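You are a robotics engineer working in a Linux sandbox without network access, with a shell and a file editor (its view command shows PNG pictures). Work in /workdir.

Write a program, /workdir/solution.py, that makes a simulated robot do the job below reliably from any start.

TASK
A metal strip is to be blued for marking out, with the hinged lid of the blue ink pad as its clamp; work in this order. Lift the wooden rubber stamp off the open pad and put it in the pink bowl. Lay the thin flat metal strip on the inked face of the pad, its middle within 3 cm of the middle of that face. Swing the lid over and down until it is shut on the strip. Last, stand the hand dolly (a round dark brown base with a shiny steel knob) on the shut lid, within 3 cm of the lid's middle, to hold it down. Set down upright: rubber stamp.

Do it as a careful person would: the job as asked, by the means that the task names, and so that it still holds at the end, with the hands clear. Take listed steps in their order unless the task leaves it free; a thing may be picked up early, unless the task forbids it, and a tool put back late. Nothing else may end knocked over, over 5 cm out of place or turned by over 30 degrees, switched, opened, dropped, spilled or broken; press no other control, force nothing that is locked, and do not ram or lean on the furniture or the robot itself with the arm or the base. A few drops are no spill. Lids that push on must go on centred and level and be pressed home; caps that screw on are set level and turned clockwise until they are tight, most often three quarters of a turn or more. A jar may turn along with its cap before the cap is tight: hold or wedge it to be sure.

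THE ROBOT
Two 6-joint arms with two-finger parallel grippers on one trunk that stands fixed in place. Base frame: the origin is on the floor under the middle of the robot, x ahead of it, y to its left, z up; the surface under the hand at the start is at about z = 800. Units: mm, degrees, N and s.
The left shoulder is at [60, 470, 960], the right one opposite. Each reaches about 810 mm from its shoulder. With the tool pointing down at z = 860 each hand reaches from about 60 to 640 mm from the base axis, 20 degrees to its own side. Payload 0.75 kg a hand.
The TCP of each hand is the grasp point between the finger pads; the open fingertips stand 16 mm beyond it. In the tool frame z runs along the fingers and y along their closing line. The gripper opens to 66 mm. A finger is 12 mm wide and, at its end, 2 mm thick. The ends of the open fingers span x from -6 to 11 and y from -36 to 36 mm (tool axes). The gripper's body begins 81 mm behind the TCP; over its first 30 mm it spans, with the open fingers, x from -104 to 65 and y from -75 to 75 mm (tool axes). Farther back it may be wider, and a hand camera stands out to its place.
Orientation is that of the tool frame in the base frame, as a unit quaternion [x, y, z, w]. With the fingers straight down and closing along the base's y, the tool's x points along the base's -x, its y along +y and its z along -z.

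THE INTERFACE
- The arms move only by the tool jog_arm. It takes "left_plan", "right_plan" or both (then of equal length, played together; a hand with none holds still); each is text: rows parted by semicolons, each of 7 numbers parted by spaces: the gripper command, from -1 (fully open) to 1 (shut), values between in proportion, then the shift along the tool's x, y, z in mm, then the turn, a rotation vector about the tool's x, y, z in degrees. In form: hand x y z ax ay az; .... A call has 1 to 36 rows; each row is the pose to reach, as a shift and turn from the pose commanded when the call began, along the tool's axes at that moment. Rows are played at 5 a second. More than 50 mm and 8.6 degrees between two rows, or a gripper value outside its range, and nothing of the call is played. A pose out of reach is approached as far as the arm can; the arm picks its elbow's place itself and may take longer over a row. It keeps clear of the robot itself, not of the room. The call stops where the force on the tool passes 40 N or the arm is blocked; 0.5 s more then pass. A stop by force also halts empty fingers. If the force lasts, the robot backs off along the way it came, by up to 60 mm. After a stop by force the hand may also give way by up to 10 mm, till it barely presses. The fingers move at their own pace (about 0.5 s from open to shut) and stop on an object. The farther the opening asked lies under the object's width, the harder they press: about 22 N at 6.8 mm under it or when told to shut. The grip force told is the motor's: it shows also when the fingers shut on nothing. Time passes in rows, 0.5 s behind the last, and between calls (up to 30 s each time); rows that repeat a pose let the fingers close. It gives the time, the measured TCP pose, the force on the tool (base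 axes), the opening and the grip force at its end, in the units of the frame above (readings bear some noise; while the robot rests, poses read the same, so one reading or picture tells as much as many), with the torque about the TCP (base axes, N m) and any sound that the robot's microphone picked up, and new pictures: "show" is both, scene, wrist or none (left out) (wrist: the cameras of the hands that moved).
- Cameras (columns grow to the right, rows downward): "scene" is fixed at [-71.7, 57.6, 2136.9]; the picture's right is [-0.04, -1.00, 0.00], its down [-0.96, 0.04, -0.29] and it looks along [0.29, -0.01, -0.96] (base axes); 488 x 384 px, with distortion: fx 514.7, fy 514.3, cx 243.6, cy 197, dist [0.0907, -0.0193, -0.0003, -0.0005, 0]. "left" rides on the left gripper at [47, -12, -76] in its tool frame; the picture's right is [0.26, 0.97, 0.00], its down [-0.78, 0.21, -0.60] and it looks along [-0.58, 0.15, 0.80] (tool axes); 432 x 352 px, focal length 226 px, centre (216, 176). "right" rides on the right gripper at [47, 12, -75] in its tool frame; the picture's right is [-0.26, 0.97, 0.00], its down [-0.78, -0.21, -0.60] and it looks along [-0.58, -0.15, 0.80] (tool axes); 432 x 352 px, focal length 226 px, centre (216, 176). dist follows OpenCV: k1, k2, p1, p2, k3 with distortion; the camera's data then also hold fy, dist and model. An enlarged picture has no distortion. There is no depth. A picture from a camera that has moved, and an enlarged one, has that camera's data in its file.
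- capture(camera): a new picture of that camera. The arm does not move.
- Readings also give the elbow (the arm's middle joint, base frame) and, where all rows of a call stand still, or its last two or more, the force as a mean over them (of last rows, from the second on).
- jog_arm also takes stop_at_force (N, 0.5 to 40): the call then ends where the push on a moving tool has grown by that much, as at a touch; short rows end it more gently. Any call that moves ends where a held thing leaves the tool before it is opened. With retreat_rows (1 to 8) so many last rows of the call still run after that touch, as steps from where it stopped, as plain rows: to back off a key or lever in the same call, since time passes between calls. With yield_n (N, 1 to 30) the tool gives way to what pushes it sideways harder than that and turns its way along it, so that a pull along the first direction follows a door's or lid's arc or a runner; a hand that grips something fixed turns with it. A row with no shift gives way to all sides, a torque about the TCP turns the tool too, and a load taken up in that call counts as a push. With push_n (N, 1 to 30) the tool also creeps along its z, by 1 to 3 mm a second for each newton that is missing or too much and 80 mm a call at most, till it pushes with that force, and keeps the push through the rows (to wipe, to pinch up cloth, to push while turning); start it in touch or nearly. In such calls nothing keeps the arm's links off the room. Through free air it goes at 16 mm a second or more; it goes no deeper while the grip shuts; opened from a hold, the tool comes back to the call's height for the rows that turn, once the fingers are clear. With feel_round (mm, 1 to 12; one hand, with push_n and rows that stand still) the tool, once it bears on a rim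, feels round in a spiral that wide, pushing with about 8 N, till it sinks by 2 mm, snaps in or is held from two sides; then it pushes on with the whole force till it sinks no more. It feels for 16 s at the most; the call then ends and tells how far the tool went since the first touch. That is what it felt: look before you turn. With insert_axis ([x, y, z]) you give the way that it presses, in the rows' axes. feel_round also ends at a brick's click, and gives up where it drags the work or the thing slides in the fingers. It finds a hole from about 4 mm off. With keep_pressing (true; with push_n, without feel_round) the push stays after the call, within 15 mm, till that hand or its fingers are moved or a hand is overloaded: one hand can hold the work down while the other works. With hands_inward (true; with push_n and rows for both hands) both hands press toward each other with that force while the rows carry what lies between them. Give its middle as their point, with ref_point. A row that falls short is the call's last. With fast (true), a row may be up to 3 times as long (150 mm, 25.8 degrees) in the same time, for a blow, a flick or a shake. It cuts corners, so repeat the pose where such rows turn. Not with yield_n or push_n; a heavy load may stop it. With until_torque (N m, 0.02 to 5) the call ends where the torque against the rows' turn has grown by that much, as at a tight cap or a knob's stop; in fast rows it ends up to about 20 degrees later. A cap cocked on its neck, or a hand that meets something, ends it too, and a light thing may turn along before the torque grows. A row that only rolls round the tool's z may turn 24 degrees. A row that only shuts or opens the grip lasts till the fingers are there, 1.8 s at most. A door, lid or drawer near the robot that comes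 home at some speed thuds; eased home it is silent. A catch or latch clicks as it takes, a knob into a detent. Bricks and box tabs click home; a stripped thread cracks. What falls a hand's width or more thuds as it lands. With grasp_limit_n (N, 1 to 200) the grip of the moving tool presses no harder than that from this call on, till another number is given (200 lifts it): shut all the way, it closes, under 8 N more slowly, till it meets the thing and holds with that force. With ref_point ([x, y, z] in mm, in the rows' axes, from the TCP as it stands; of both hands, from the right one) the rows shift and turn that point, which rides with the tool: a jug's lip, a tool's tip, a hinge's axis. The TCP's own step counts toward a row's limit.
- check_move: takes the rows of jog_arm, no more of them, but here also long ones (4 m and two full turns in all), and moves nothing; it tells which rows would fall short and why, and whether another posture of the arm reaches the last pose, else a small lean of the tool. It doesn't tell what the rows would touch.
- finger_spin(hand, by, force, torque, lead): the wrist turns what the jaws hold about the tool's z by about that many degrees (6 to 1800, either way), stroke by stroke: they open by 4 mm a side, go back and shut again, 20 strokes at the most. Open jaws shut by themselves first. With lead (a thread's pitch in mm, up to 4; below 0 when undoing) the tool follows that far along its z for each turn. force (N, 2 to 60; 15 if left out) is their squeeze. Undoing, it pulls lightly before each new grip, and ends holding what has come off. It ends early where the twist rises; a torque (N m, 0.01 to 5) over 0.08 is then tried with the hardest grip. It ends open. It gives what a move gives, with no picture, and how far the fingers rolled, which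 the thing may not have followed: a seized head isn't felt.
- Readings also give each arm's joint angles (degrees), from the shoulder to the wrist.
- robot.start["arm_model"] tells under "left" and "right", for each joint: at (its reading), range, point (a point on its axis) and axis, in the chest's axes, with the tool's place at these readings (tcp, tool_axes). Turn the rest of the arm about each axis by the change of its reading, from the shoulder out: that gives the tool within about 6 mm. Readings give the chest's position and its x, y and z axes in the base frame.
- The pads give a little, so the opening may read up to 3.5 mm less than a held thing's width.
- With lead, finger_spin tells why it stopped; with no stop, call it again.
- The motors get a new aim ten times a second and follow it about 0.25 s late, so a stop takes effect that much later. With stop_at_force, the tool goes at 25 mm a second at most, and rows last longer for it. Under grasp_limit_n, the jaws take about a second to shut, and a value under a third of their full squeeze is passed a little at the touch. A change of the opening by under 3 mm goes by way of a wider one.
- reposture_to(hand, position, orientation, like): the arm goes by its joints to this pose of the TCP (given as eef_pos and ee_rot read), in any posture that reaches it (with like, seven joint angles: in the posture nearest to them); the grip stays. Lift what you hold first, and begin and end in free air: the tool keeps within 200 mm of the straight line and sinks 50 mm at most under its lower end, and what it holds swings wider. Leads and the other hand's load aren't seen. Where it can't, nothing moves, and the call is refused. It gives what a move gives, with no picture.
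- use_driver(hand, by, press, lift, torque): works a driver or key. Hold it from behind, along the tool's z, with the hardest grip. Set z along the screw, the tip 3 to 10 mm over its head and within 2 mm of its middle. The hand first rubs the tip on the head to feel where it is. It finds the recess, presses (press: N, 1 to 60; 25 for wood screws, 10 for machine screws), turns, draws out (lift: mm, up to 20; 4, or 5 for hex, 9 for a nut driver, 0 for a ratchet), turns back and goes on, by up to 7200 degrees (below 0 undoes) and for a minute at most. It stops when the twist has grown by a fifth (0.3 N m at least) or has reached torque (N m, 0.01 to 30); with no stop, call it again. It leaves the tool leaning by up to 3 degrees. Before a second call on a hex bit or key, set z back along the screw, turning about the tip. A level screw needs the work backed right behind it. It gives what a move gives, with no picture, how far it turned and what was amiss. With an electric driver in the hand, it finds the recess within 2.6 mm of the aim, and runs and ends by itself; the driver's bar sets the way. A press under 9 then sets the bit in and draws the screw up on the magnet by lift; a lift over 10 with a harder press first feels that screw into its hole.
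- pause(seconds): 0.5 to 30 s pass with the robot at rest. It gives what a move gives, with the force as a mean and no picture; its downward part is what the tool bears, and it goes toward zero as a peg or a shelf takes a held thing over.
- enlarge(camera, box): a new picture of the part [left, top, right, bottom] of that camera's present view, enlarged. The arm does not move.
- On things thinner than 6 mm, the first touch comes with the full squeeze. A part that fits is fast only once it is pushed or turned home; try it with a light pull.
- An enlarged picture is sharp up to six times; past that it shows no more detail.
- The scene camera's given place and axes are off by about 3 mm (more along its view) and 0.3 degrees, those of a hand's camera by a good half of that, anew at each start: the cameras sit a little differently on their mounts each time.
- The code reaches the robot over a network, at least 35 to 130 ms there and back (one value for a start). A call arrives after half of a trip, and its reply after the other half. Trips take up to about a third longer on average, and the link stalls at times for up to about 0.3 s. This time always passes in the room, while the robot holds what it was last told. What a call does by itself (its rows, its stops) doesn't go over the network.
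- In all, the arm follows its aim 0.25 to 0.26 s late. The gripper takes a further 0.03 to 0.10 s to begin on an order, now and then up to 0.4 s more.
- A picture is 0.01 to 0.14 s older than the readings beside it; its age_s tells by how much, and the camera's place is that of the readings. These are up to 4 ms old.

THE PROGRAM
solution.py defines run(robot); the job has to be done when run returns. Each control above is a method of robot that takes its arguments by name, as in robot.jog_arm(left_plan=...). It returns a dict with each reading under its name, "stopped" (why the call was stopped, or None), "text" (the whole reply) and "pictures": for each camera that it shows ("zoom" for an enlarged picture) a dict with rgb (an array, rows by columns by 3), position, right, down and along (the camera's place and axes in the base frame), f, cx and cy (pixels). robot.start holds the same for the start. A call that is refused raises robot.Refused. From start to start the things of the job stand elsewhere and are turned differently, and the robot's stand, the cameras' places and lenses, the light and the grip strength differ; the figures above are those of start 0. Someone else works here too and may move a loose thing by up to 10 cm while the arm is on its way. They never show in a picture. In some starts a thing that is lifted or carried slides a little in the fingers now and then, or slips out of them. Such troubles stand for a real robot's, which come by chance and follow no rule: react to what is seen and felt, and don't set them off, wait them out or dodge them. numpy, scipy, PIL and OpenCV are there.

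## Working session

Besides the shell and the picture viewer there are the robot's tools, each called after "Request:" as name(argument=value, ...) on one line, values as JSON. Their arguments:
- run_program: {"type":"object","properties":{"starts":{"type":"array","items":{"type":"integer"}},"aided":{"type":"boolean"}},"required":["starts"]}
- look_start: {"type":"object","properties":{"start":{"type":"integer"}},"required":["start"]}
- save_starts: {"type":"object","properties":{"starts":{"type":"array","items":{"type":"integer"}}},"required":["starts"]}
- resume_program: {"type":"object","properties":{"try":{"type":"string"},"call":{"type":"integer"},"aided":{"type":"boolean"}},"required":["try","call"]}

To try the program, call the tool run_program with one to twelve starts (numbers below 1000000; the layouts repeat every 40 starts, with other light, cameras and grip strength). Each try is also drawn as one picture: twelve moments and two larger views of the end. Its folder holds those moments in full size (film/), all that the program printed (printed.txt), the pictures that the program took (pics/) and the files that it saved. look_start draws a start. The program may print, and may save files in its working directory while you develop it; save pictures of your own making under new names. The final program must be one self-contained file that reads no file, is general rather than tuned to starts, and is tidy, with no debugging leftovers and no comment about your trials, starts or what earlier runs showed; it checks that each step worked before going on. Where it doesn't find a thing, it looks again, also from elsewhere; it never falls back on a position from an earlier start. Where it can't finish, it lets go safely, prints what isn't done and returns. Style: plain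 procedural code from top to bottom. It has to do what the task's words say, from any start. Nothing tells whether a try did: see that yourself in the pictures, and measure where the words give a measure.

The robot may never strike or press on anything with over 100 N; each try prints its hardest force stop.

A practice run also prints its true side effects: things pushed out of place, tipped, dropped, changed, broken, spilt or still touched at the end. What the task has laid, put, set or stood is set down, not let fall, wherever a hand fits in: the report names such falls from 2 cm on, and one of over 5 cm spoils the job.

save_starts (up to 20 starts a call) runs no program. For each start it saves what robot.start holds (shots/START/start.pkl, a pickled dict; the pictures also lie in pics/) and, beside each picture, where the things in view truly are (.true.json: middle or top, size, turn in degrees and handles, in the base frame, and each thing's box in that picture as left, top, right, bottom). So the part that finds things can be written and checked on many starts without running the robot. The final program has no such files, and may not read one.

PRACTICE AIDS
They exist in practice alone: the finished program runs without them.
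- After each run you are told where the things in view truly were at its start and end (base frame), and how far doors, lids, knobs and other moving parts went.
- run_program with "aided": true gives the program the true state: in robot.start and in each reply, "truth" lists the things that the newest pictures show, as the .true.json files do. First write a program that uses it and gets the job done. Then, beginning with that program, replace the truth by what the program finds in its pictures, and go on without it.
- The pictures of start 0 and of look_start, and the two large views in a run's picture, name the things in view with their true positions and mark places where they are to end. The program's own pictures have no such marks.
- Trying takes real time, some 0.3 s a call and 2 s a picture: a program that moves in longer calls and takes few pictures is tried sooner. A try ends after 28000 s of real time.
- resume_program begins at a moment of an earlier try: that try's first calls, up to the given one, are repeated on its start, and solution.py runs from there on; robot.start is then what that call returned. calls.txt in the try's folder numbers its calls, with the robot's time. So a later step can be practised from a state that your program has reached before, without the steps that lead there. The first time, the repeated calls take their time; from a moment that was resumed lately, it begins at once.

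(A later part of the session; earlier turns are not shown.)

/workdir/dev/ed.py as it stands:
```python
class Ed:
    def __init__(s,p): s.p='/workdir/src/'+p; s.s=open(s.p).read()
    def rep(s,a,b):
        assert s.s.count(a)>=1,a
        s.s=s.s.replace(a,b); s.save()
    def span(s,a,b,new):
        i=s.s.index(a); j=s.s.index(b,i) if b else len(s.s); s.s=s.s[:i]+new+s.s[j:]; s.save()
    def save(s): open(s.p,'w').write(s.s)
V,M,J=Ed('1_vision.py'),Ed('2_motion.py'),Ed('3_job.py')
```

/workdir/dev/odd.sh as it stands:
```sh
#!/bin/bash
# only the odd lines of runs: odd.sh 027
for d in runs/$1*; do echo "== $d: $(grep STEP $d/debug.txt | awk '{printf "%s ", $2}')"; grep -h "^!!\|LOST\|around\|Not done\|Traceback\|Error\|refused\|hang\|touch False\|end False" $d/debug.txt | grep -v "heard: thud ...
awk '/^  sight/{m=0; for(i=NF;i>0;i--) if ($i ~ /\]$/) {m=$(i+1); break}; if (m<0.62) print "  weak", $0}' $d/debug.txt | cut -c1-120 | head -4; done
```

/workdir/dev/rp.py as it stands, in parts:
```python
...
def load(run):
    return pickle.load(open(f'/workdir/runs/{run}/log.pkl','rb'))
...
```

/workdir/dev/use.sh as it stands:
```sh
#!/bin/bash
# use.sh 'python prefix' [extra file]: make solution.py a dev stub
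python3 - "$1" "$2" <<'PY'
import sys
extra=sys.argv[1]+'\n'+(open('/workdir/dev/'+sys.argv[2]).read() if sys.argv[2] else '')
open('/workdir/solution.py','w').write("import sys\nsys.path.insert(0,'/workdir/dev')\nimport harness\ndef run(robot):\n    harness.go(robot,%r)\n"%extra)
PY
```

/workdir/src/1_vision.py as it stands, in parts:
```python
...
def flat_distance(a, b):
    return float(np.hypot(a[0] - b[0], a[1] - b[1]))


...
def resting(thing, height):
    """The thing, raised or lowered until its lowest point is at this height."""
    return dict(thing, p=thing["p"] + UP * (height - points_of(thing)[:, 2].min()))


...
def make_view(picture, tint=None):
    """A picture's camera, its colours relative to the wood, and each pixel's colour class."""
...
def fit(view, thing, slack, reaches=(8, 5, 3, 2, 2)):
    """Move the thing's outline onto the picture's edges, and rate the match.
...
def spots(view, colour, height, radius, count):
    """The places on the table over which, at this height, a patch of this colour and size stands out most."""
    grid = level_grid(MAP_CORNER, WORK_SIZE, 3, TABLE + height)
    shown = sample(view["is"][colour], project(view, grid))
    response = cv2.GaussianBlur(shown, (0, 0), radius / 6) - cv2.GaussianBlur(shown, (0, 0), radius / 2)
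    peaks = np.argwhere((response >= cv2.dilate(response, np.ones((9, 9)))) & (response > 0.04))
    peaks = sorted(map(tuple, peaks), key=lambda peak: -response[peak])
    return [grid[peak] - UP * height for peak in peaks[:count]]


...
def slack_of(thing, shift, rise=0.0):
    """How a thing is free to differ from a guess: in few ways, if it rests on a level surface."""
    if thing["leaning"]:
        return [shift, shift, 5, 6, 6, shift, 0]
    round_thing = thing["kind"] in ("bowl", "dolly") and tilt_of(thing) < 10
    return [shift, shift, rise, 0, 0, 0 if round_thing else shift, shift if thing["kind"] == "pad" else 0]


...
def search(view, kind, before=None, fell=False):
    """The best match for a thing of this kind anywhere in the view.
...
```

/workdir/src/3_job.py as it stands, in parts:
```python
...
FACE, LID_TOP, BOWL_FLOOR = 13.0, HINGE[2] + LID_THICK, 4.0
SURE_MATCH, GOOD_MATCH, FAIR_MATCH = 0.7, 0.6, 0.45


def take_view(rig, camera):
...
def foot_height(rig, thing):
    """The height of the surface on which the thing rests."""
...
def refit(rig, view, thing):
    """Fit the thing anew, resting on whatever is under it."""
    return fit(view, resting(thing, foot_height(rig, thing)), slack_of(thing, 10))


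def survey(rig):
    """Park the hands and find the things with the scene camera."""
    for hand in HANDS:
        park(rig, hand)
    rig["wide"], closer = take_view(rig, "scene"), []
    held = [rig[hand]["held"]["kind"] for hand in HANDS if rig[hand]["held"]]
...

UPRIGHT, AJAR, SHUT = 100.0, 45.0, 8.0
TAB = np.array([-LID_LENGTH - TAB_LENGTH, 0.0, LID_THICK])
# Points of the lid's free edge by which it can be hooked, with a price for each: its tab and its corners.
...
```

```bash
cd /workdir && cat > dev/tpad4.py <<'E'
exec(open('dev/rp.py').read())
from multiprocessing import Pool
def one(d):
    log=pickle.load(open(d+'/log.pkl','rb'))
    idx=[i for i,(n,k,o) in enumerate(log[:-1]) if n=='capture' and k['camera']=='scene' and log[i+1][0]=='enlarge' and log[i-1][0]=='jog_arm']
    before=None; out=[]
    for i in (idx[0],idx[-3],idx[-2],idx[-1]):
        w=make_view(log[i][2]['pictures']['scene']); z=make_view(log[i+1][2]['pictures']['zoom'],w['tint'])
        t=search(w,'pad',before); t=fit(z,fit(w,t,slack_of(t,10)),slack_of(t,10))
        s=fit(z,dict(t,lid=0.0),slack_of(t,10)[:6]+[0])
        before=t; out.append([t['lid'],t['match'],s['match'],flat_distance(s['p'],t['p'])])
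    return out
D=sorted(glob.glob('runs/02[678]_*')+glob.glob('runs/045_*'))
D=[d for d in D if glob.glob(d+'/log.pkl')]
with Pool(2) as p: a=np.array(p.map(one,D))
np.set_printoptions(precision=2)
for d,r in zip(D,a): print(d[5:],*r)
E
python dev/tpad4.py
```

```text
026_start118 [119.26   1.     0.21   2.16] [6.26 0.99 0.98 1.3 ] [6.32 0.99 0.97 1.37] [0.52 0.97 0.97 0.05]
026_start122 [120.15   0.99   0.21   3.17] [85.49  0.98  0.76  4.39] [8.6  0.97 0.98 2.7 ] [0.   0.98 0.98 0.2 ]
026_start145 [120.23   1.     0.24   2.66] [85.82  1.    0.72  7.82] [13.89  0.99  1.    1.39] [13.76  0.99  1.    1.45]
026_start146 [119.96   0.99   0.31   2.84] [88.73  1.    0.86  6.51] [32.13  1.    0.84  3.58] [29.37  1.    0.87  3.59]
026_start86 [120.42   1.     0.17   2.24] [92.96  1.    0.51  2.47] [3.46 1.   1.   0.82] [0.   1.   1.   0.03]
026_start88 [119.79   1.     0.22   2.4 ] [86.42  1.    0.85  2.64] [4.37 1.   1.   0.61] [3.56 1.   1.   0.4 ]
026_start91 [120.22   0.99   0.22   5.25] [89.1   0.98  0.73  7.48] [29.63  0.99  0.98  4.08] [19.13  0.98  0.98  2.98]
026_start98 [119.9    1.     0.24   2.39] [86.64  1.    0.73  7.94] [15.31  1.    1.    1.65] [13.13  0.99  1.    1.38]
027_start80 [120.25   1.     0.23   1.94] [87.21  1.    0.71  8.16] [9.   0.99 1.   1.34] [4.94 0.99 1.   0.72]
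027_start81 [118.45   1.     0.24   1.66] [88.15  1.    0.73  1.68] [0.29 1.   1.   0.06] [7.14 1.   1.   1.23]
027_start83 [120.58   0.97   0.39   3.77] [91.27  0.99  0.87  5.15] [35.9   0.98  0.95  4.45] [33.97  0.99  0.94  4.  ]
027_start87 [120.16   0.98   0.32   2.54] [88.25  0.99  0.81  6.42] [26.43  0.99  0.95  2.35] [26.38  0.99  0.95  2.28]
027_start90 [119.94   0.98   0.33   2.68] [87.73  0.99  0.76  6.55] [24.05  0.98  1.    1.6 ] [24.37  0.98  1.    1.82]
027_start92 [120.42   0.99   0.32   2.41] [88.72  1.    0.74  6.73] [24.1   1.    0.99  2.86] [23.09  1.    0.99  2.68]
027_start93 [120.68   0.99   0.23   5.43] [93.13  0.98  0.6   5.67] [9.04 0.96 0.93 2.89] [8.49 0.97 0.95 2.84]
027_start94 [120.51   0.99   0.28   3.06] [88.73  0.99  0.7   2.87] [21.51  0.97  1.    3.52] [21.6   0.97  1.    3.57]
027_start95 [119.91   0.99   0.3    3.  ] [88.16  0.99  0.7   3.53] [23.85  0.99  0.99  2.61] [23.18  0.99  0.99  2.26]
027_start96 [120.04   1.     0.19   2.15] [86.53  1.    0.54  2.27] [0.   0.87 0.89 0.3 ] [0.   0.86 0.88 0.34]
027_start97 [119.55   1.     0.24   2.13] [86.68  0.98  0.86  2.09] [21.85  0.98  0.98  3.44] [18.7   0.97  0.98  3.13]
027_start99 [119.85   1.     0.23   1.57] [87.11  1.    0.82  2.51] [17.43  0.99  0.77  3.73] [17.5   0.98  0.78  3.55]
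028_start45 [119.47   1.     0.2    1.74] [87.94  1.    0.74  1.78] [8.92 1.   1.   1.03] [8.12 1.   1.   0.92]
028_start65 [119.77   1.     0.2    2.12] [87.04  1.    0.56  2.1 ] [0.   0.92 0.92 0.2 ] [5.32 0.93 0.91 0.86]
045_start242 [120.69   0.99   0.3    2.4 ] [22.58  0.99  1.    2.8 ] [31.33  1.    1.    3.57] [22.62  0.98  1.    2.81]
045_start244 [120.16   1.     0.24   2.92] [0.   1.   1.   0.13] [0.   1.   1.   0.22] [0.   1.   1.   0.37]
045_start246 [119.62   1.     0.21   1.6 ] [150.64   1.     0.2    1.6 ] [150.61   1.     0.19   1.6 ] [150.74   1.     0.19   0.93]
045_start247 [119.89   0.97   0.34   4.37] [32.34  0.93  0.97  3.4 ] [32.33  0.93  0.96  3.4 ] [0.   0.93 0.94 0.45]
045_start248 [120.12   0.99   0.28   3.52] [22.06  0.97  0.99  3.41] [22.39  0.97  0.99  3.41] [23.65  0.96  0.98  3.47]
045_start251 [120.22   0.99   0.3    3.55] [34.27  0.97  0.98  4.44] [34.05  0.97  0.98  4.38] [22.99  0.98  0.98  3.76]
```

```bash
cd /workdir && python - <<'E'
exec(open('dev/ed.py').read())
J.rep('''    """Fit the thing anew, resting on whatever is under it."""
    return fit(view, resting(thing, foot_height(rig, thing)), slack_of(thing, 10))
''','''    """Fit the thing anew, resting on whatever is under it.

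    From above, a shut lid looks like one ajar; there the hand's verdict on it stands.
    """
    thing = fit(view, resting(thing, foot_height(rig, thing)), slack_of(thing, 10))
    if thing["kind"] == "pad" and rig["done"].get("lid") and thing["lid"] < AJAR:
        thing = fit(view, dict(thing, lid=0.0), [10, 10, 0, 0, 0, 10, 0])
    return thing
''')
J.rep("UPRIGHT, AJAR, SHUT = 100.0, 45.0, 8.0\n","")
J.rep("SURE_MATCH, GOOD_MATCH, FAIR_MATCH = 0.7, 0.6, 0.45\n","SURE_MATCH, GOOD_MATCH, FAIR_MATCH = 0.7, 0.6, 0.45\nUPRIGHT, AJAR, SHUT = 100.0, 55.0, 8.0\n")
E
grep -n "UPRIGHT\|AJAR\|SHUT" src/*.py; sed -n '/the lid$/,+6p' src/3_job.py; cat dev/harness.py; dev/use.sh "" ""; cat solution.py
```

```text
src/3_job.py:8:UPRIGHT, AJAR, SHUT = 100.0, 55.0, 8.0
src/3_job.py:49:    if thing["kind"] == "pad" and rig["done"].get("lid") and thing["lid"] < AJAR:
src/3_job.py:538:    hooking = pad["lid"] > UPRIGHT
src/3_job.py:605:        rig["done"]["lid"] = not seen or seen["lid"] < SHUT
src/3_job.py:627:        done["lid"] = done.get("lid") and (pad["lid"] < AJAR or weighted)
# ---------------------------------------------------------------- the lid

TAB = np.array([-LID_LENGTH - TAB_LENGTH, 0.0, LID_THICK])
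# Points of the lid's free edge by which it can be hooked, with a price for each: its tab and its corners.
CATCHES = [(0, TAB), *[(15, np.array([-LID_LENGTH, aside, LID_THICK])) for aside in (-38, 38)]]


import pickle,io,contextlib,traceback,numpy as np,sys,os,re,glob
np.set_printoptions(suppress=True,linewidth=200)
class Spy:
    def __init__(s,r,first=None):
        s.r=r; s.start=r.start; s.Refused=r.Refused
        if 'arm_model' not in s.start: s.start={**first,**r.start}
        s.log=[('start',{},s.start)]
    def __getattr__(s,n):
        f=getattr(s.r,n)
        def g(**k):
            o=f(**k); s.log.append((n,k,o))
            if o.get('stopped'): print('!! stopped',len(s.log)-1,o['stopped'])
            for l in o['text'].split('\n'):
                if n=='jog_arm' and not l.startswith(('clock','left_','right_','chest')) and 'joints allow' not in l and not l.startswith(('stops so far','stopped in')): print('!!',len(s.log)-1,l[:170])
            return o
        return g
def truth(robot,kind=None):
    if 'truth' not in robot.start: return ''
    T=robot.capture(camera='scene')['truth']; T=T['things'] if isinstance(T,dict) and 'things' in T else T
    if isinstance(T,dict): T=[t for v in T.values() for t in (v['things'] if isinstance(v,dict) else v)]
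    T={t['name']:t for t in T}
    if kind:
        n=[k for k in T if {'stamp':'stamp','dolly':'dolly','strip':'offcut'}[kind] in k]
        return [(T[k].get('centre'),T[k].get('yaw'),T[k].get('tilt')) for k in n]
    a,b=T.get('ink pad',{}),T.get('ink pad lid',{})
    return a.get('centre'),a.get('yaw'),a.get('tilt'),b.get('now')
def record(ns,index,rec):
    """note every hand view's pose and every sighting, for offline tests"""
    def light(v): return {k:v[k] for k in ('p','R','fingers','located','tint')}
    hv,si,ch=ns['hand_view'],ns['sight'],ns['check_hold']
    def hand_view(rig,hand):
        cor=lambda:ns['correction'](rig[hand],ns['read_angles'](rig,hand)); before=cor()
        v=hv(rig,hand); v['index']=index()
        rec.append(dict(what='view',i=v['index'],hand=hand,view=light(v),before=before,after=cor(),things=dict(rig['things']),held=rig[hand].get('held'),tool=ns['tool_pose'](rig,hand))); return v
    def sight(view,thing,*a,**k):
        r=si(view,thing,*a,**k); rec.append(dict(what='sight',i=view.get('index',index()),view=light(view),thing=thing,seen=r)); return r
    ns.update(hand_view=hand_view,sight=sight)
def go(robot,extra=None):
    first=None
    if 'arm_model' not in robot.start:
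        n=re.search(r'start(\d+)',os.getcwd()).group(1)
        first=pickle.load(open(sorted(glob.glob(f'/workdir/runs/*_start{n}/log.pkl'))[-1],'rb'))[0][2]
    spy=Spy(robot,first); ns={'SPY':spy,'TRUTH':lambda k=None:truth(robot,k)}
    src=''.join(open(f).read() for f in sorted(glob.glob('/workdir/src/*.py')))
    open('all.py','w').write(src); rec=[]
    with open('debug.txt','w') as f, contextlib.redirect_stdout(f):
        try:
            exec(compile(src,'all.py','exec'),ns)
            record(ns,lambda:len(spy.log)-1,rec)
            if extra: exec(extra,ns)
            ns['run'](spy)
        except Exception: traceback.print_exc(file=f); traceback.print_exc(limit=-1)
    pickle.dump(spy.log,open('log.pkl','wb')); pickle.dump(rec,open('rec.pkl','wb'))
import sys
sys.path.insert(0,'/workdir/dev')
import harness
def run(robot):
    harness.go(robot,'\n')
```

Request:
run_program(starts=[246,242,218,226,235,238], aided=true)

```text
start 246: the program ran to its end; ended at 253 s after 198 calls; force stops 0; side effects: none; picture: runs/046_start246/film.png
truly, at the start (base frame, mm): rubber stamp middle [624.0, 150.0, 851.0], turned -90.0 degrees; pink bowl top [595.0, -77.0, 804.0], turned -78.0 degrees; aluminium offcut middle [623.0, 285.0, 801.0], turned -90.0 degrees; ink pad middle [634.0, 150.0, 806.0], turned -90.0 degrees; ink pad lid middle [695.0, 150.0, 841.0], turned to 120.6 degrees (shut 0.0, open 170.0); hand dolly middle [478.0, 138.0, 831.0], turned 27.0 degrees; pink bowl middle [595.0, -77.0, 828.0], turned -78.0 degrees
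truly, at the end (base frame, mm): rubber stamp middle [595.0, -76.0, 842.0], turned -133.0 degrees; ink pad middle [612.0, 147.0, 806.0], turned -85.0 degrees; ink pad lid middle [611.0, 147.0, 817.0], turned to 0.6 degrees (shut 0.0, open 170.0); hand dolly middle [609.0, 149.0, 850.0], turned 35.0 degrees
truly, parts that move: ink pad lid turns from 0 (shut) to 170 (open) degrees: 120.6 at the start, 0.3 to 128.7 on the way, 0.6 at the end

start 242: the program ran to its end; ended at 182 s after 134 calls; force stops 0; side effects: none; picture: runs/046_start242/film.png
truly, at the start (base frame, mm): rubber stamp middle [561.0, -50.0, 851.0], turned -90.0 degrees; pink bowl top [699.0, -232.0, 804.0], turned 154.0 degrees; aluminium offcut middle [582.0, 106.0, 801.0], turned -90.0 degrees; ink pad middle [571.0, -50.0, 806.0], turned -90.0 degrees; ink pad lid middle [632.0, -50.0, 841.0], turned to 120.6 degrees (shut 0.0, open 170.0); hand dolly middle [353.0, -182.0, 831.0], turned -114.0 degrees; pink bowl middle [699.0, -232.0, 828.0], turned 154.0 degrees; wood chip middle [721.0, 120.0, 802.0], turned -90.0 degrees
truly, at the end (base frame, mm): rubber stamp middle [701.0, -232.0, 842.0], turned -110.0 degrees; aluminium offcut middle [569.0, -54.0, 814.0], turned -46.0 degrees; ink pad middle [567.0, -53.0, 806.0], turned -89.0 degrees; ink pad lid middle [566.0, -53.0, 817.0], turned to 0.6 degrees (shut 0.0, open 170.0); hand dolly middle [564.0, -54.0, 850.0], turned -118.0 degrees
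truly, parts that move: ink pad lid turns from 0 (shut) to 170 (open) degrees: 120.6 at the start, 0.3 to 121.8 on the way, 0.6 at the end

start 218: the program ran to its end; ended at 185 s after 132 calls; force stops 0; side effects: none; picture: runs/046_start218/film.png
truly, at the start (base frame, mm): rubber stamp middle [548.0, 50.0, 851.0], turned -90.0 degrees; pink bowl top [644.0, -189.0, 804.0], turned 10.0 degrees; aluminium offcut middle [490.0, 71.0, 801.0], turned -90.0 degrees; ink pad middle [558.0, 50.0, 806.0], turned -90.0 degrees; ink pad lid middle [619.0, 50.0, 841.0], turned to 120.6 degrees (shut 0.0, open 170.0); hand dolly middle [363.0, -1.0, 831.0], turned -176.0 degrees
truly, at the end (base frame, mm): rubber stamp middle [644.0, -190.0, 842.0], turned -92.0 degrees; pink bowl top [644.0, -189.0, 804.0], turned 10.0 degrees; ink pad middle [555.0, 53.0, 806.0], turned -89.0 degrees; ink pad lid middle [554.0, 53.0, 817.0], turned to 0.6 degrees (shut 0.0, open 170.0); hand dolly middle [554.0, 54.0, 850.0], turned -159.0 degrees
truly, parts that move: ink pad lid turns from 0 (shut) to 170 (open) degrees: 120.6 at the start, 0.2 to 122.4 on the way, 0.6 at the end

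start 226: the program ran to its end; ended at 177 s after 136 calls; force stops 0; side effects: none; picture: runs/046_start226/film.png
truly, at the start (base frame, mm): rubber stamp middle [560.0, -50.0, 851.0], turned -90.0 degrees; pink bowl top [704.0, -230.0, 804.0], turned 177.0 degrees; aluminium offcut middle [650.0, 178.0, 801.0], turned -90.0 degrees; ink pad middle [570.0, -50.0, 806.0], turned -90.0 degrees; ink pad lid middle [631.0, -50.0, 841.0], turned to 120.6 degrees (shut 0.0, open 170.0); hand dolly middle [433.0, -293.0, 831.0], turned -139.0 degrees; wood chip middle [720.0, 120.0, 802.0], turned -90.0 degrees; pink bowl middle [704.0, -230.0, 828.0], turned 177.0 degrees
truly, at the end (base frame, mm): rubber stamp middle [706.0, -230.0, 842.0], turned -108.0 degrees; aluminium offcut middle [569.0, -54.0, 814.0], turned -136.0 degrees; ink pad middle [569.0, -50.0, 806.0], turned -90.0 degrees; ink pad lid middle [568.0, -50.0, 817.0], turned to 0.6 degrees (shut 0.0, open 170.0); hand dolly middle [566.0, -52.0, 850.0], turned -125.0 degrees
truly, parts that move: ink pad lid turns from 0 (shut) to 170 (open) degrees: 120.6 at the start, 0.4 to 121 on the way, 0.6 at the end

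start 235: the program ran to its end; ended at 215 s after 169 calls; force stops 0; side effects: none; picture: runs/046_start235/film.png
truly, at the start (base frame, mm): rubber stamp middle [530.0, 50.0, 851.0], turned -90.0 degrees; pink bowl top [656.0, -150.0, 804.0], turned -132.0 degrees; aluminium offcut middle [623.0, 212.0, 801.0], turned -90.0 degrees; ink pad middle [540.0, 50.0, 806.0], turned -90.0 degrees; ink pad lid middle [601.0, 50.0, 841.0], turned to 120.6 degrees (shut 0.0, open 170.0); hand dolly middle [443.0, -151.0, 831.0], turned -119.0 degrees; pink bowl middle [656.0, -150.0, 828.0], turned -132.0 degrees
truly, at the end (base frame, mm): rubber stamp middle [658.0, -151.0, 842.0], turned -109.0 degrees; ink pad middle [533.0, 51.0, 806.0], turned -90.0 degrees; ink pad lid middle [533.0, 51.0, 817.0], turned to 0.6 degrees (shut 0.0, open 170.0); hand dolly middle [530.0, 55.0, 850.0], turned -129.0 degrees; large loaf tin set middle [645.0, -500.0, 855.0], turned -90.0 degrees
truly, parts that move: ink pad lid turns from 0 (shut) to 170 (open) degrees: 120.6 at the start, 0.3 to 123 on the way, 0.6 at the end

start 238: the program ran to its end; ended at 204 s after 160 calls; force stops 0; side effects: none; picture: runs/046_start238/film.png
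truly, at the start (base frame, mm): rubber stamp middle [550.0, 50.0, 851.0], turned -90.0 degrees; pink bowl top [701.0, -159.0, 804.0], turned -157.0 degrees; aluminium offcut middle [492.0, 117.0, 801.0], turned -90.0 degrees; ink pad middle [560.0, 50.0, 806.0], turned -90.0 degrees; ink pad lid middle [621.0, 50.0, 841.0], turned to 120.6 degrees (shut 0.0, open 170.0); hand dolly middle [405.0, -159.0, 831.0], turned -49.0 degrees
truly, at the end (base frame, mm): rubber stamp middle [702.0, -160.0, 842.0], turned -111.0 degrees; pink bowl top [702.0, -159.0, 804.0], turned -157.0 degrees; ink pad middle [555.0, 49.0, 806.0], turned -89.0 degrees; ink pad lid middle [554.0, 49.0, 817.0], turned to 0.7 degrees (shut 0.0, open 170.0); hand dolly middle [558.0, 51.0, 850.0], turned -47.0 degrees
truly, parts that move: ink pad lid turns from 0 (shut) to 170 (open) degrees: 120.6 at the start, 0.3 to 122.7 on the way, 0.7 at the end
```

```bash
cd /workdir && dev/odd.sh 046; for d in runs/046*; do echo $d; grep -h "^lid\|  end\|sight pad" $d/debug.txt | tail -11| cut -c1-190; done
```

```text
== runs/046_start218: stamp strip lid lid dolly 
== runs/046_start226: stamp stamp strip lid lid dolly 
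  around bowl None 0.0
  around bowl None 0.0
  around bowl None 0.0
  around bowl [ 695.2 -172.9  800. ] 0.07
  around bowl None 0.0
  around bowl [ 703.6 -232.2  800. ] 0.93
== runs/046_start235: stamp strip strip lid lid dolly 
  weak   sight dolly [-0.4 -0.3  0.4] [-0. -0.  0.] 0.54
  weak   sight pad [-2.3 -0.7 -0.1] [-0.  0.  0.] 0.32 0.0 0.0
  weak   sight pad [0.2 0.4 0.1] [ 0.  -0.   0.1] 0.42 0.0 0.0
  weak   sight pad [-2.3 -0.6 -0.1] [-0.   0.   0.1] 0.29 0.0 0.02
== runs/046_start238: stamp stamp strip lid lid dolly 
  around bowl None 0.0
  around bowl None 0.0
  around bowl None 0.0
  around bowl [ 774.9 -157.   800. ] 0.07
  around bowl None 0.0
  around bowl [ 774.4 -156.9  800. ] 0.12
  around bowl [ 780.  -144.9  800. ] 0.29
  around bowl [ 802.3 -177.   800. ] 0.46
  weak   sight dolly [ 1.2 -1.6  0.2] [0. 0. 0.] 0.58
  weak   sight dolly [ 0.9 -1.6 -0.1] [0. 0. 0.] 0.54
  weak   sight pad [-1.5 -0.1 -0.3] [0.  0.  1.8] 0.38 0.0 0.96
== runs/046_start242: stamp strip lid lid dolly 
== runs/046_start246: stamp stamp strip strip lid lid dolly 
runs/046_start218
  sight pad [-0.7 -0.4 -0.7] [-0.  -0.  -0.2] 0.94 121.23 122.42
lid [-73.  38.   8.] left 54.7 z [ 25.9 -52.7 -80.9] x [ 15.8  85.  -50.3] 72.3 ([559.0, 54.0, 806.0], -90.0, 0, 122.4)
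  sight pad [ 0.   0.5 -0.4] [ 0.  -0.  -0.1] 0.87 122.36 121.38
  sight pad [-0.  -1.3 -0.5] [0. 0. 0.] 0.85 121.38 121.56
  end True False [ 0.  -1.8  4.2] ([556.0, 53.0, 806.0], -88.0, 0, 87.8)
lid None left 43.4 z [ 49.2 -41.4 -76.6] x [-84.7  -2.5 -53. ] 58.0 ([556.0, 53.0, 806.0], -88.0, 0, 86.8)
  sight pad [ 0.3 -0.4 -0.2] [0.  0.  0.3] 0.71 90.16 85.6
  sight pad [0.2 0.9 0.3] [ 0.  -0.  -0.1] 0.83 85.6 85.24
  end True True [ 0.  -1.2 -3.1] ([557.0, 51.0, 806.0], -88.0, 0, 1.0)
  sight pad [-1.4  0.9 -0.5] [-0.   0.  -0.9] 0.95 0.0 2.01
  sight pad [-2.5  2.4 -0. ] [-0.   0.  -0.1] 0.81 0.0 2.14
runs/046_start226
  sight pad [ 0.1 -1.  -1.2] [ 0.  -0.   0.1] 0.89 120.65 122.32
lid [-73. -38.   8.] right 58.8 z [ 26.4  52.5 -80.9] x [ 16.6 -85.1 -49.8] 71.8 ([570.0, -50.0, 806.0], -90.0, 0, 121.0)
  sight pad [-0.3 -0.2 -0.6] [-0.  -0.  -0.5] 0.91 120.8 120.86
  sight pad [-0.1  0.1 -0.2] [-0.  -0.  -0.2] 0.9 120.86 120.54
  end True False [-0.3  0.3  3.6] ([569.0, -50.0, 806.0], -90.0, 0, 86.3)
lid None right 50.1 z [ 61.7  31.9 -71.9] x [-76.    0.3 -65. ] 49.4 ([569.0, -50.0, 806.0], -90.0, 0, 85.0)
  sight pad [-0.4 -0.5  0.2] [ 0.  -0.  -0.1] 0.64 88.54 84.23
  sight pad [-0.7  0.   0.5] [-0.  -0.  -0.1] 0.81 84.23 84.03
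  end True True [ 0.7  2.4 -2.4] ([569.0, -50.0, 806.0], -90.0, 0, 1.6)
  sight pad [ 0.1  0.4 -1.6] [-0.   0.   1.4] 0.9 0.0 3.3
  sight pad [-1.   1.1  0. ] [ 0.   0.  -1.6] 0.81 0.0 0.98
runs/046_start235
  sight pad [-0.3 -0.9 -0.8] [ 0.   0.  -0.1] 0.89 121.84 122.32
  end True False [-1.5 -0.6  3. ] ([536.0, 51.0, 806.0], -90.0, 0, 88.5)
lid None left 36.1 z [ 38.6 -51.4 -76.6] x [-89.5  -0.8 -44.6] 63.5 ([536.0, 51.0, 806.0], -89.0, 0, 86.4)
  sight pad [-0.1 -0.2 -0.2] [-0.   0.   0.4] 0.76 85.86 85.29
  sight pad [-0.2  0.3 -0.3] [ 0.   0.  -0.1] 0.78 85.29 85.28
  end True True [-0.4 -0.1 -2.5] ([537.0, 50.0, 806.0], -89.0, 0, 1.1)
  sight pad [-2.5  1.6 -0.6] [-0.   0.  -1.2] 0.95 0.0 1.46
  sight pad [-2.3 -0.7 -0.1] [-0.  0.  0.] 0.32 0.0 0.0
  sight pad [0.2 0.4 0.1] [ 0.  -0.   0.1] 0.42 0.0 0.0
  sight pad [-2.3 -0.6 -0.1] [-0.   0.   0.1] 0.29 0.0 0.02
  sight pad [0.  0.3 0.1] [ 0. -0.  0.] 0.46 0.0 0.0
runs/046_start238
lid [-73.  38.   8.] left 51.3 z [ 25.4 -53.  -80.9] x [ 14.   84.8 -51.1] 73.2 ([557.0, 49.0, 806.0], -89.0, 0, 122.7)
  sight pad [ 0.1  0.9 -0.3] [ 0.  -0.   0.4] 0.88 121.58 121.44
  sight pad [-0.8 -1.6 -0.7] [0.  0.  0.4] 0.88 121.44 122.36
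  end True False [-1.5 -0.7 -0.2] ([556.0, 49.0, 806.0], -88.0, 0, 86.3)
lid None left 40.2 z [ 48.9 -41.7 -76.6] x [-84.8  -2.2 -53. ] 58.0 ([556.0, 49.0, 806.0], -88.0, 0, 85.0)
  sight pad [-1.2  0.6  0.2] [-0.  -0.   0.4] 0.74 84.39 84.65
  sight pad [ 0.9 -0.1 -0.6] [0. 0. 0.] 0.8 84.65 84.24
  end True True [ 2.   1.9 -1.1] ([557.0, 48.0, 806.0], -88.0, 0, 1.4)
  sight pad [-0.3  0.2 -1. ] [-0.  0. -1.] 0.95 0.0 1.74
  sight pad [-1.5 -0.1 -0.3] [0.  0.  1.8] 0.38 0.0 0.96
  sight pad [ 0.2  0.1 -0.2] [ 0. -0.  0.] 0.81 0.0 0.0
runs/046_start242
  sight pad [-0.7  0.8 -0.7] [ 0.  -0.   0.1] 0.85 121.05 122.13
lid [-73. -38.   8.] right 60.0 z [ 26.3  52.5 -80.9] x [ 17.1 -85.1 -49.7] 71.7 ([569.0, -53.0, 806.0], -90.0, 0, 121.8)
  sight pad [-0.4 -0.2 -0.4] [-0.  -0.  -0.5] 0.91 121.91 121.92
  sight pad [0.1 0.7 0.1] [-0.   0.  -0.3] 0.89 121.92 121.2
  end True False [ 0.3 -0.8  2.4] ([569.0, -53.0, 806.0], -90.0, 0, 87.8)
lid None right 48.4 z [ 49.7  40.8 -76.6] x [-83.8  -0.6 -54.6] 56.9 ([569.0, -53.0, 806.0], -90.0, 0, 86.4)
  sight pad [0.3 0.6 0. ] [ 0.  -0.  -0.1] 0.71 87.23 85.3
  sight pad [-0.9 -0.5  0.8] [-0. -0. -0.] 0.83 85.3 85.16
  end True True [ 1.1  1.6 -2.9] ([570.0, -51.0, 806.0], -90.0, 0, 1.6)
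  sight pad [-2.2 -0.5 -1.5] [-0.   0.   1.9] 0.89 0.0 3.51
  sight pad [-1.  -2.   0.1] [ 0.  -0.  -1.5] 0.82 0.0 1.37
runs/046_start246
  sight pad [-0.6  0.8 -0.4] [0.  0.  0.2] 0.92 119.75 122.86
lid [-73.  38.   8.] left 77.3 z [ 44.1 -38.8 -80.9] x [ 18.8  92.1 -34. ] 61.4 ([632.0, 149.0, 806.0], -90.0, 0, 121.7)
  sight pad [ 0.2 -0.6 -1.5] [0.  0.  0.8] 0.9 120.68 121.08
  sight pad [ 0.2 -0.3 -0.3] [ 0.  -0.  -0.3] 0.9 121.08 120.71
  end True False [-1.1  0.8 -5. ] ([615.0, 147.0, 806.0], -85.0, 0, 100.5)
lid None left 52.1 z [ 51.4 -46.8 -71.9] x [-83.4  -7.4 -54.7] 56.8 ([614.0, 147.0, 806.0], -85.0, 0, 98.3)
  sight pad [-2.1  0.3 -0.4] [-0.   0.   0.2] 0.71 97.42 99.1
  sight pad [ 1.3  1.1 -0.3] [0.  0.  0.1] 0.82 99.1 98.14
  end True True [ 1.5 -0.7 -1. ] ([616.0, 146.0, 806.0], -85.0, 0, 1.1)
  sight pad [-0.2  0.5 -0.2] [-0.   0.  -0.6] 0.95 0.0 1.23
  sight pad [-1.5 -0.7 -0.2] [-0.   0.   0.5] 0.78 0.0 1.14
```

View /workdir/runs/046_start246/film.png

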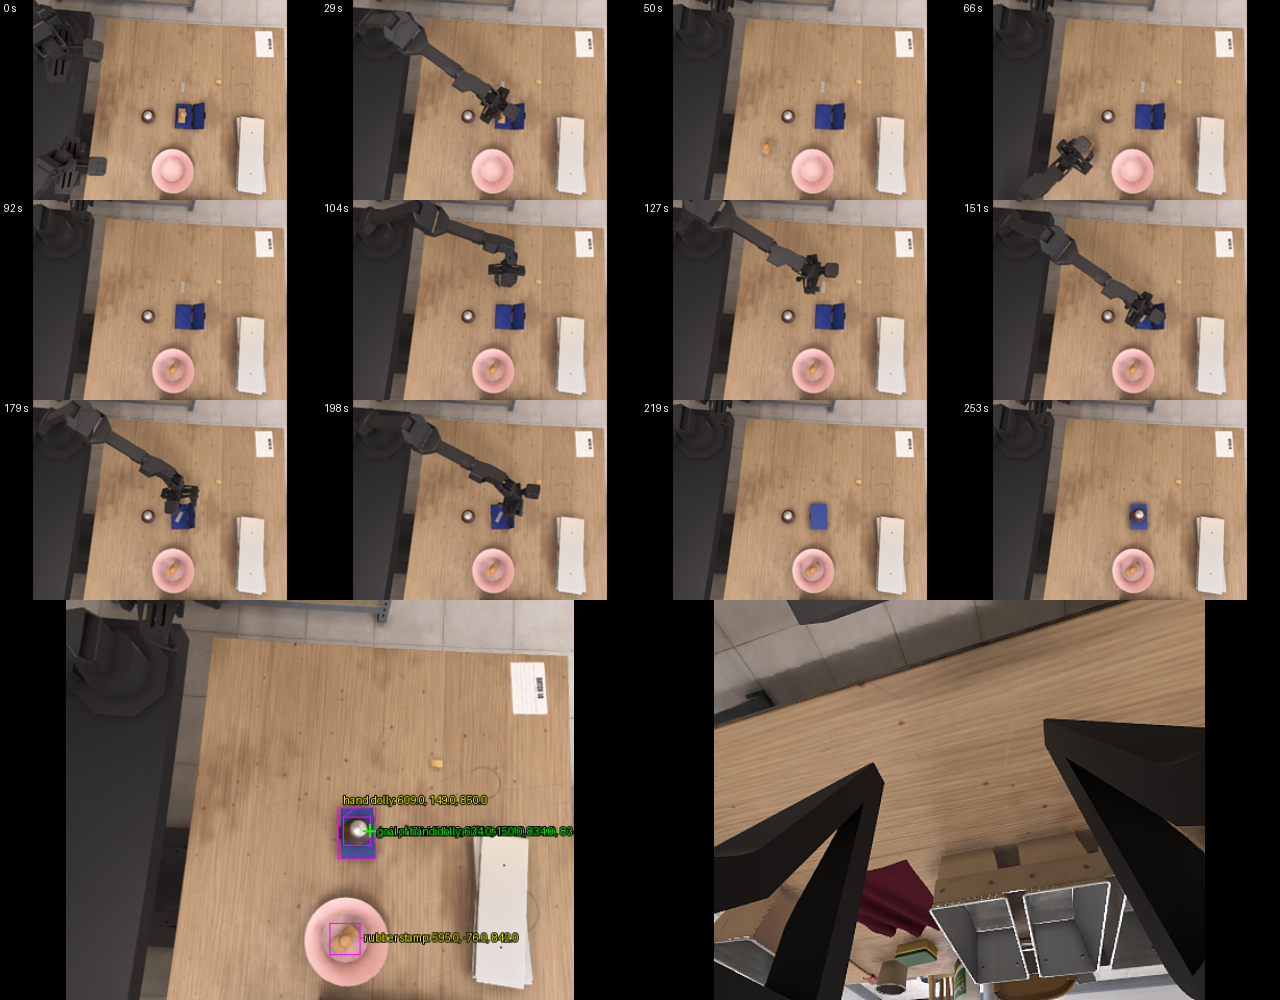

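```bash
cd /workdir && head -42 runs/046_start238/debug.txt | cut -c1-170; echo; head -40 runs/046_start226/debug.txt | cut -c1-170
```

```text
  scene pad [559.8  48.5 800. ] -0.1 119.52 1.0
  scene bowl [ 700.  -159.8  800. ] 0.0 0.0 1.0
  scene stamp [549.9  49.5 813. ] 0.3 0.0 0.94
  scene strip [491.6 115.6 800. ] -0.1 0.0 1.0
  scene dolly [ 404.6 -159.9  800. ] 0.0 0.0 1.0
STEP stamp 1 clock 6.0
pick stamp right 48.0 z [ 51.   54.1 -66.9] 28.0 54.0 [ 700.  -159.8  804. ]
  locate right 206 [-6.3  4.3 -1.3] [-6.3  4.3 -1.3] [-0.2 -1.2 -1. ]
  locate right 109 [-0.   1.2  0.1] [-8.6  7.1 -1. ] [ 0.  -0.7 -0. ]
  sight stamp [-1.8 -2.3  0.3] [0.  0.  0.2] 0.89
  locate right 66 [ 0.1  0.1 -0.3] [-8.7  7.5 -1.2] [ 0.1 -0.7 -0. ]
  sight stamp [ 1.5  1.5 -1.5] [ 0.  -0.   0.5] 0.87
  miss [-0.2  0.7 -0.9]
  width 27.7 32.9
  locate right 74 [ 0.   0.2 -0.2] [-8.6  7.5 -1.4] [ 0.  -0.8 -0.1]
  hold [ 0.5 -2.4  4.6] [-1.   0.3 -0.2] 0.86 27.7
  locate right 25 [ 0.6 -0.   0.1] [-5.5  7.9 -1.2] [-0.3 -0.8 -0.3]
  hold [-0.3 -2.6  5. ] [0.7 0.6 1. ] 0.78 27.7
  sight bowl [ 0.6 -0.2 -1.3] [-0. -0.  0.] 0.81
  touch True [ 1.3 -1.3 -0.5] tilt 0.5
  scene pad [560.7  47.  800. ] 0.5 120.46 1.0
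  scene bowl [ 771.9 -156.3  800. ] -0.0 0.0 0.11
  scene stamp [ 704.3 -161.9  800. ] 158.9 0.0 0.96
  scene strip [491.5 115.6 800. ] -0.0 0.0 1.0
  scene dolly [ 404.6 -160.   800. ] -0.0 0.0 1.0
STEP stamp 2 clock 44.0
  around bowl None 0.0
  around bowl None 0.0
  around bowl None 0.0
  around bowl [ 774.9 -157.   800. ] 0.07
  around bowl None 0.0
  around bowl [ 774.4 -156.9  800. ] 0.12
  locate left 641 [-0.4  0.6  1.9] [-0.4  0.6  1.9] [-0.3 -0.7 -1.8]
  around bowl [ 780.  -144.9  800. ] 0.29
  locate left 644 [-3.1 -1.6 -1.1] [-4.4 -2.3  0.4] [-0.4 -0.6 -1.8]
  around bowl [ 802.3 -177.   800. ] 0.46
  locate right 446 [-0.9 -1.8  1.1] [-4.2 -1.4 -1.6] [-2.2 -1.2 -2. ]
  around bowl [ 699.6 -160.   800. ] 0.89
STEP strip 1 clock 66.7
pick strip left 38.4 z [ -0.  -40.7 -91.4] 16.0 42.0 [560.7  47.  813. ]
  locate left 329 [-0.5  2.4  0.4] [-0.4  2.4  0.4] [-0.2 -1.4 -1.1]
  locate left 216 [0.3 0.2 0.3] [-0.1  2.9  0.7] [-0.1 -1.4 -1.1]

  scene pad [569.  -52.7 800. ] 0.2 120.41 0.99
  scene bowl [ 702.9 -232.5  800. ] -0.0 0.0 1.0
  scene stamp [559.  -52.5 813. ] 179.8 0.0 0.99
  scene strip [649.1 174.6 800. ] 179.8 0.0 1.0
  scene dolly [ 431.5 -296.1  800. ] -0.0 0.0 0.95
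STEP stamp 1 clock 6.0
pick stamp right 40.0 z [ 49.3  41.3 -76.6] 28.0 54.0 [ 702.9 -232.5  804. ]
  locate right 190 [-1.5 -3.1 -0.3] [-1.5 -3.1 -0.3] [-1.2 -0.3  0.6]
  locate right 157 [ 0.3  0.  -0.3] [-1.5 -2.4 -0.9] [-1.2 -0.4  0.7]
  sight stamp [-1.2 -1.1  0.2] [0.  0.  0.9] 0.92
  locate right 91 [-0.4 -0.4  0.3] [-2.  -2.6 -0.6] [-1.2 -0.3  0.7]
  sight stamp [ 0.1 -0.1 -0.4] [-0.  -0.  -0.4] 0.86
  miss [ 0.8  0.1 -1.4]
  width 28.0 32.7
  locate right 119 [ 0.2  0.2 -0.1] [-1.8 -2.5 -0.7] [-1.1 -0.3  0.7]
  hold [ 4.7 -0.3  4.2] [-0.1 -0.6 -0.7] 0.86 28.0
  locate right 33 [-0.   0.5  0.3] [-2.1 -2.1 -0.5] [-1.2  0.1  0.5]
  hold [ 4.3 -0.6  5.9] [ 2.1  0.3 -3.2] 0.75 27.6
  sight bowl [-0.8 -0.8 -1. ] [-0. -0.  0.] 0.79
  touch True [ 1.6  0.2 -0.1] tilt 0.6
  scene pad [569.1 -53.2 800. ] 0.3 120.65 1.0
  scene bowl [ 767.6 -239.   800. ] 0.0 0.0 0.07
  scene stamp [ 704.8 -234.2  800. ] 161.4 0.0 0.99
  scene strip [649.  174.6 800. ] -0.2 0.0 1.0
  scene dolly [ 431.5 -296.1  800. ] -0.0 0.0 0.95
STEP stamp 2 clock 39.7
  around bowl None 0.0
  around bowl None 0.0
  around bowl None 0.0
  around bowl [ 695.2 -172.9  800. ] 0.07
  around bowl None 0.0
  around bowl [ 703.6 -232.2  800. ] 0.93
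STEP strip 1 clock 39.7
pick strip left 83.5 z [ 74.3  -0.3 -66.9] 50.0 66.0 [569.1 -53.2 813. ]
  locate left 330 [ 6.2 -6.8  1.8] [ 6.2 -6.8  1.8] [ 5.1 -1.5  2.7]
  locate left 195 [ 2.  -0.3  0.4] [  9.2 -16.1   4.9] [ 3.6 -2.6  0.4]
  sight strip [-1.6  0.1  0.6] [-0.  -0.   0.1] 0.99
  locate left 54 [-1.3 -0.   0.3] [  6.7 -16.8   3.8] [ 3.7 -1.9 -0.2]
  sight strip [-0.6  0.   0. ] [-0.  -0.  -0.1] 0.99
  miss [1.  1.2 0.9]
```

View /workdir/runs/046_start238/film.png

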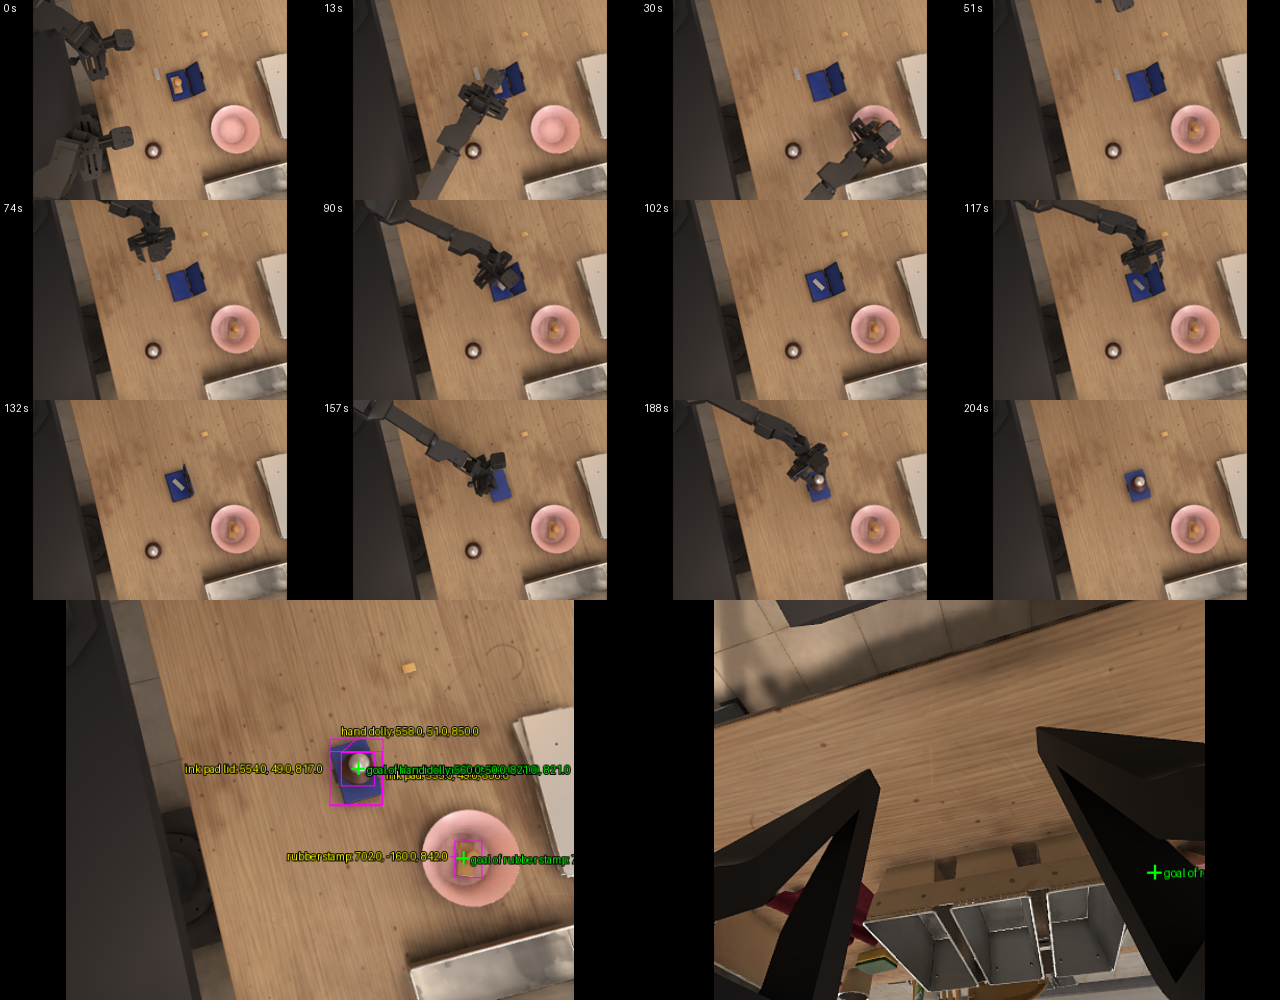

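```bash
cd /workdir && cat > dev/tb.py <<'E'
import sys,pickle,glob,json,cv2,numpy as np
from multiprocessing import Pool
def load(d,rep=None):
    s=''.join(open(f).read() for f in sorted(glob.glob(d+'/*.py')))
    ns={}; exec(s,ns); return ns
A,B=load('dev/src_v5'),load('src')
def pic(f):
    j=json.load(open(f[:-4]+'.json')); j['rgb']=cv2.imread(f)[:,:,::-1].copy(); return j
def one(d):
    fs=sorted(glob.glob(d+'/pics/*scene.png')); out=[]
    for f,kinds in ((fs[1],('bowl','stamp','strip','dolly')),(fs[-1],('bowl','stamp','dolly'))):
        for N in (A,B):
            w=N['make_view'](pic(f))
            out+=[N['search'](w,k)['match'] for k in kinds]
    return out
D=sorted(glob.glob('runs/02[79]_*')+glob.glob('runs/038_*')+glob.glob('runs/046_*'))
with Pool(2) as p: a=np.array(p.map(one,D))
np.set_printoptions(precision=2,suppress=True,linewidth=200)
print(np.percentile(a,[0,10,50],axis=0))
for d,r in zip(D,a):
    if np.abs(r[:4]-r[4:8]).max()>0.05 or np.abs(r[8:11]-r[11:]).max()>0.05: print(d,r)
E
python - <<'E'
exec(open('/workdir/dev/ed.py').read())
V.rep('''    response = cv2.GaussianBlur(shown, (0, 0), radius / 6) - cv2.GaussianBlur(shown, (0, 0), radius / 2)
''','''    patch, around = (cv2.GaussianBlur(shown, (0, 0), radius / part, borderType=cv2.BORDER_CONSTANT) for part in (6, 2))
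    response = patch - around
''')
E
time python dev/tb.py
```

```text
[[0.93 0.71 0.95 0.85 0.93 0.71 0.95 0.85 0.12 0.74 0.8  0.93 0.74 0.8 ]
 [0.93 0.78 0.99 0.85 0.93 0.78 0.99 0.85 0.93 0.84 0.84 0.93 0.84 0.84]
 [1.   0.86 1.   0.9  1.   0.86 1.   0.9  1.   0.93 0.89 1.   0.93 0.89]]
runs/038_start244 [0.95 0.89 0.97 0.9  0.95 0.89 0.97 0.9  0.13 0.99 0.88 0.95 0.99 0.88]
runs/046_start226 [1.   0.8  1.   0.91 1.   0.8  1.   0.91 0.12 0.93 1.   1.   0.93 1.  ]
runs/046_start238 [1.   0.82 1.   1.   1.   0.82 1.   1.   0.13 0.91 0.85 1.   0.91 0.85]
real	1m6.062s
user	1m59.273s
sys	0m0.373s
```

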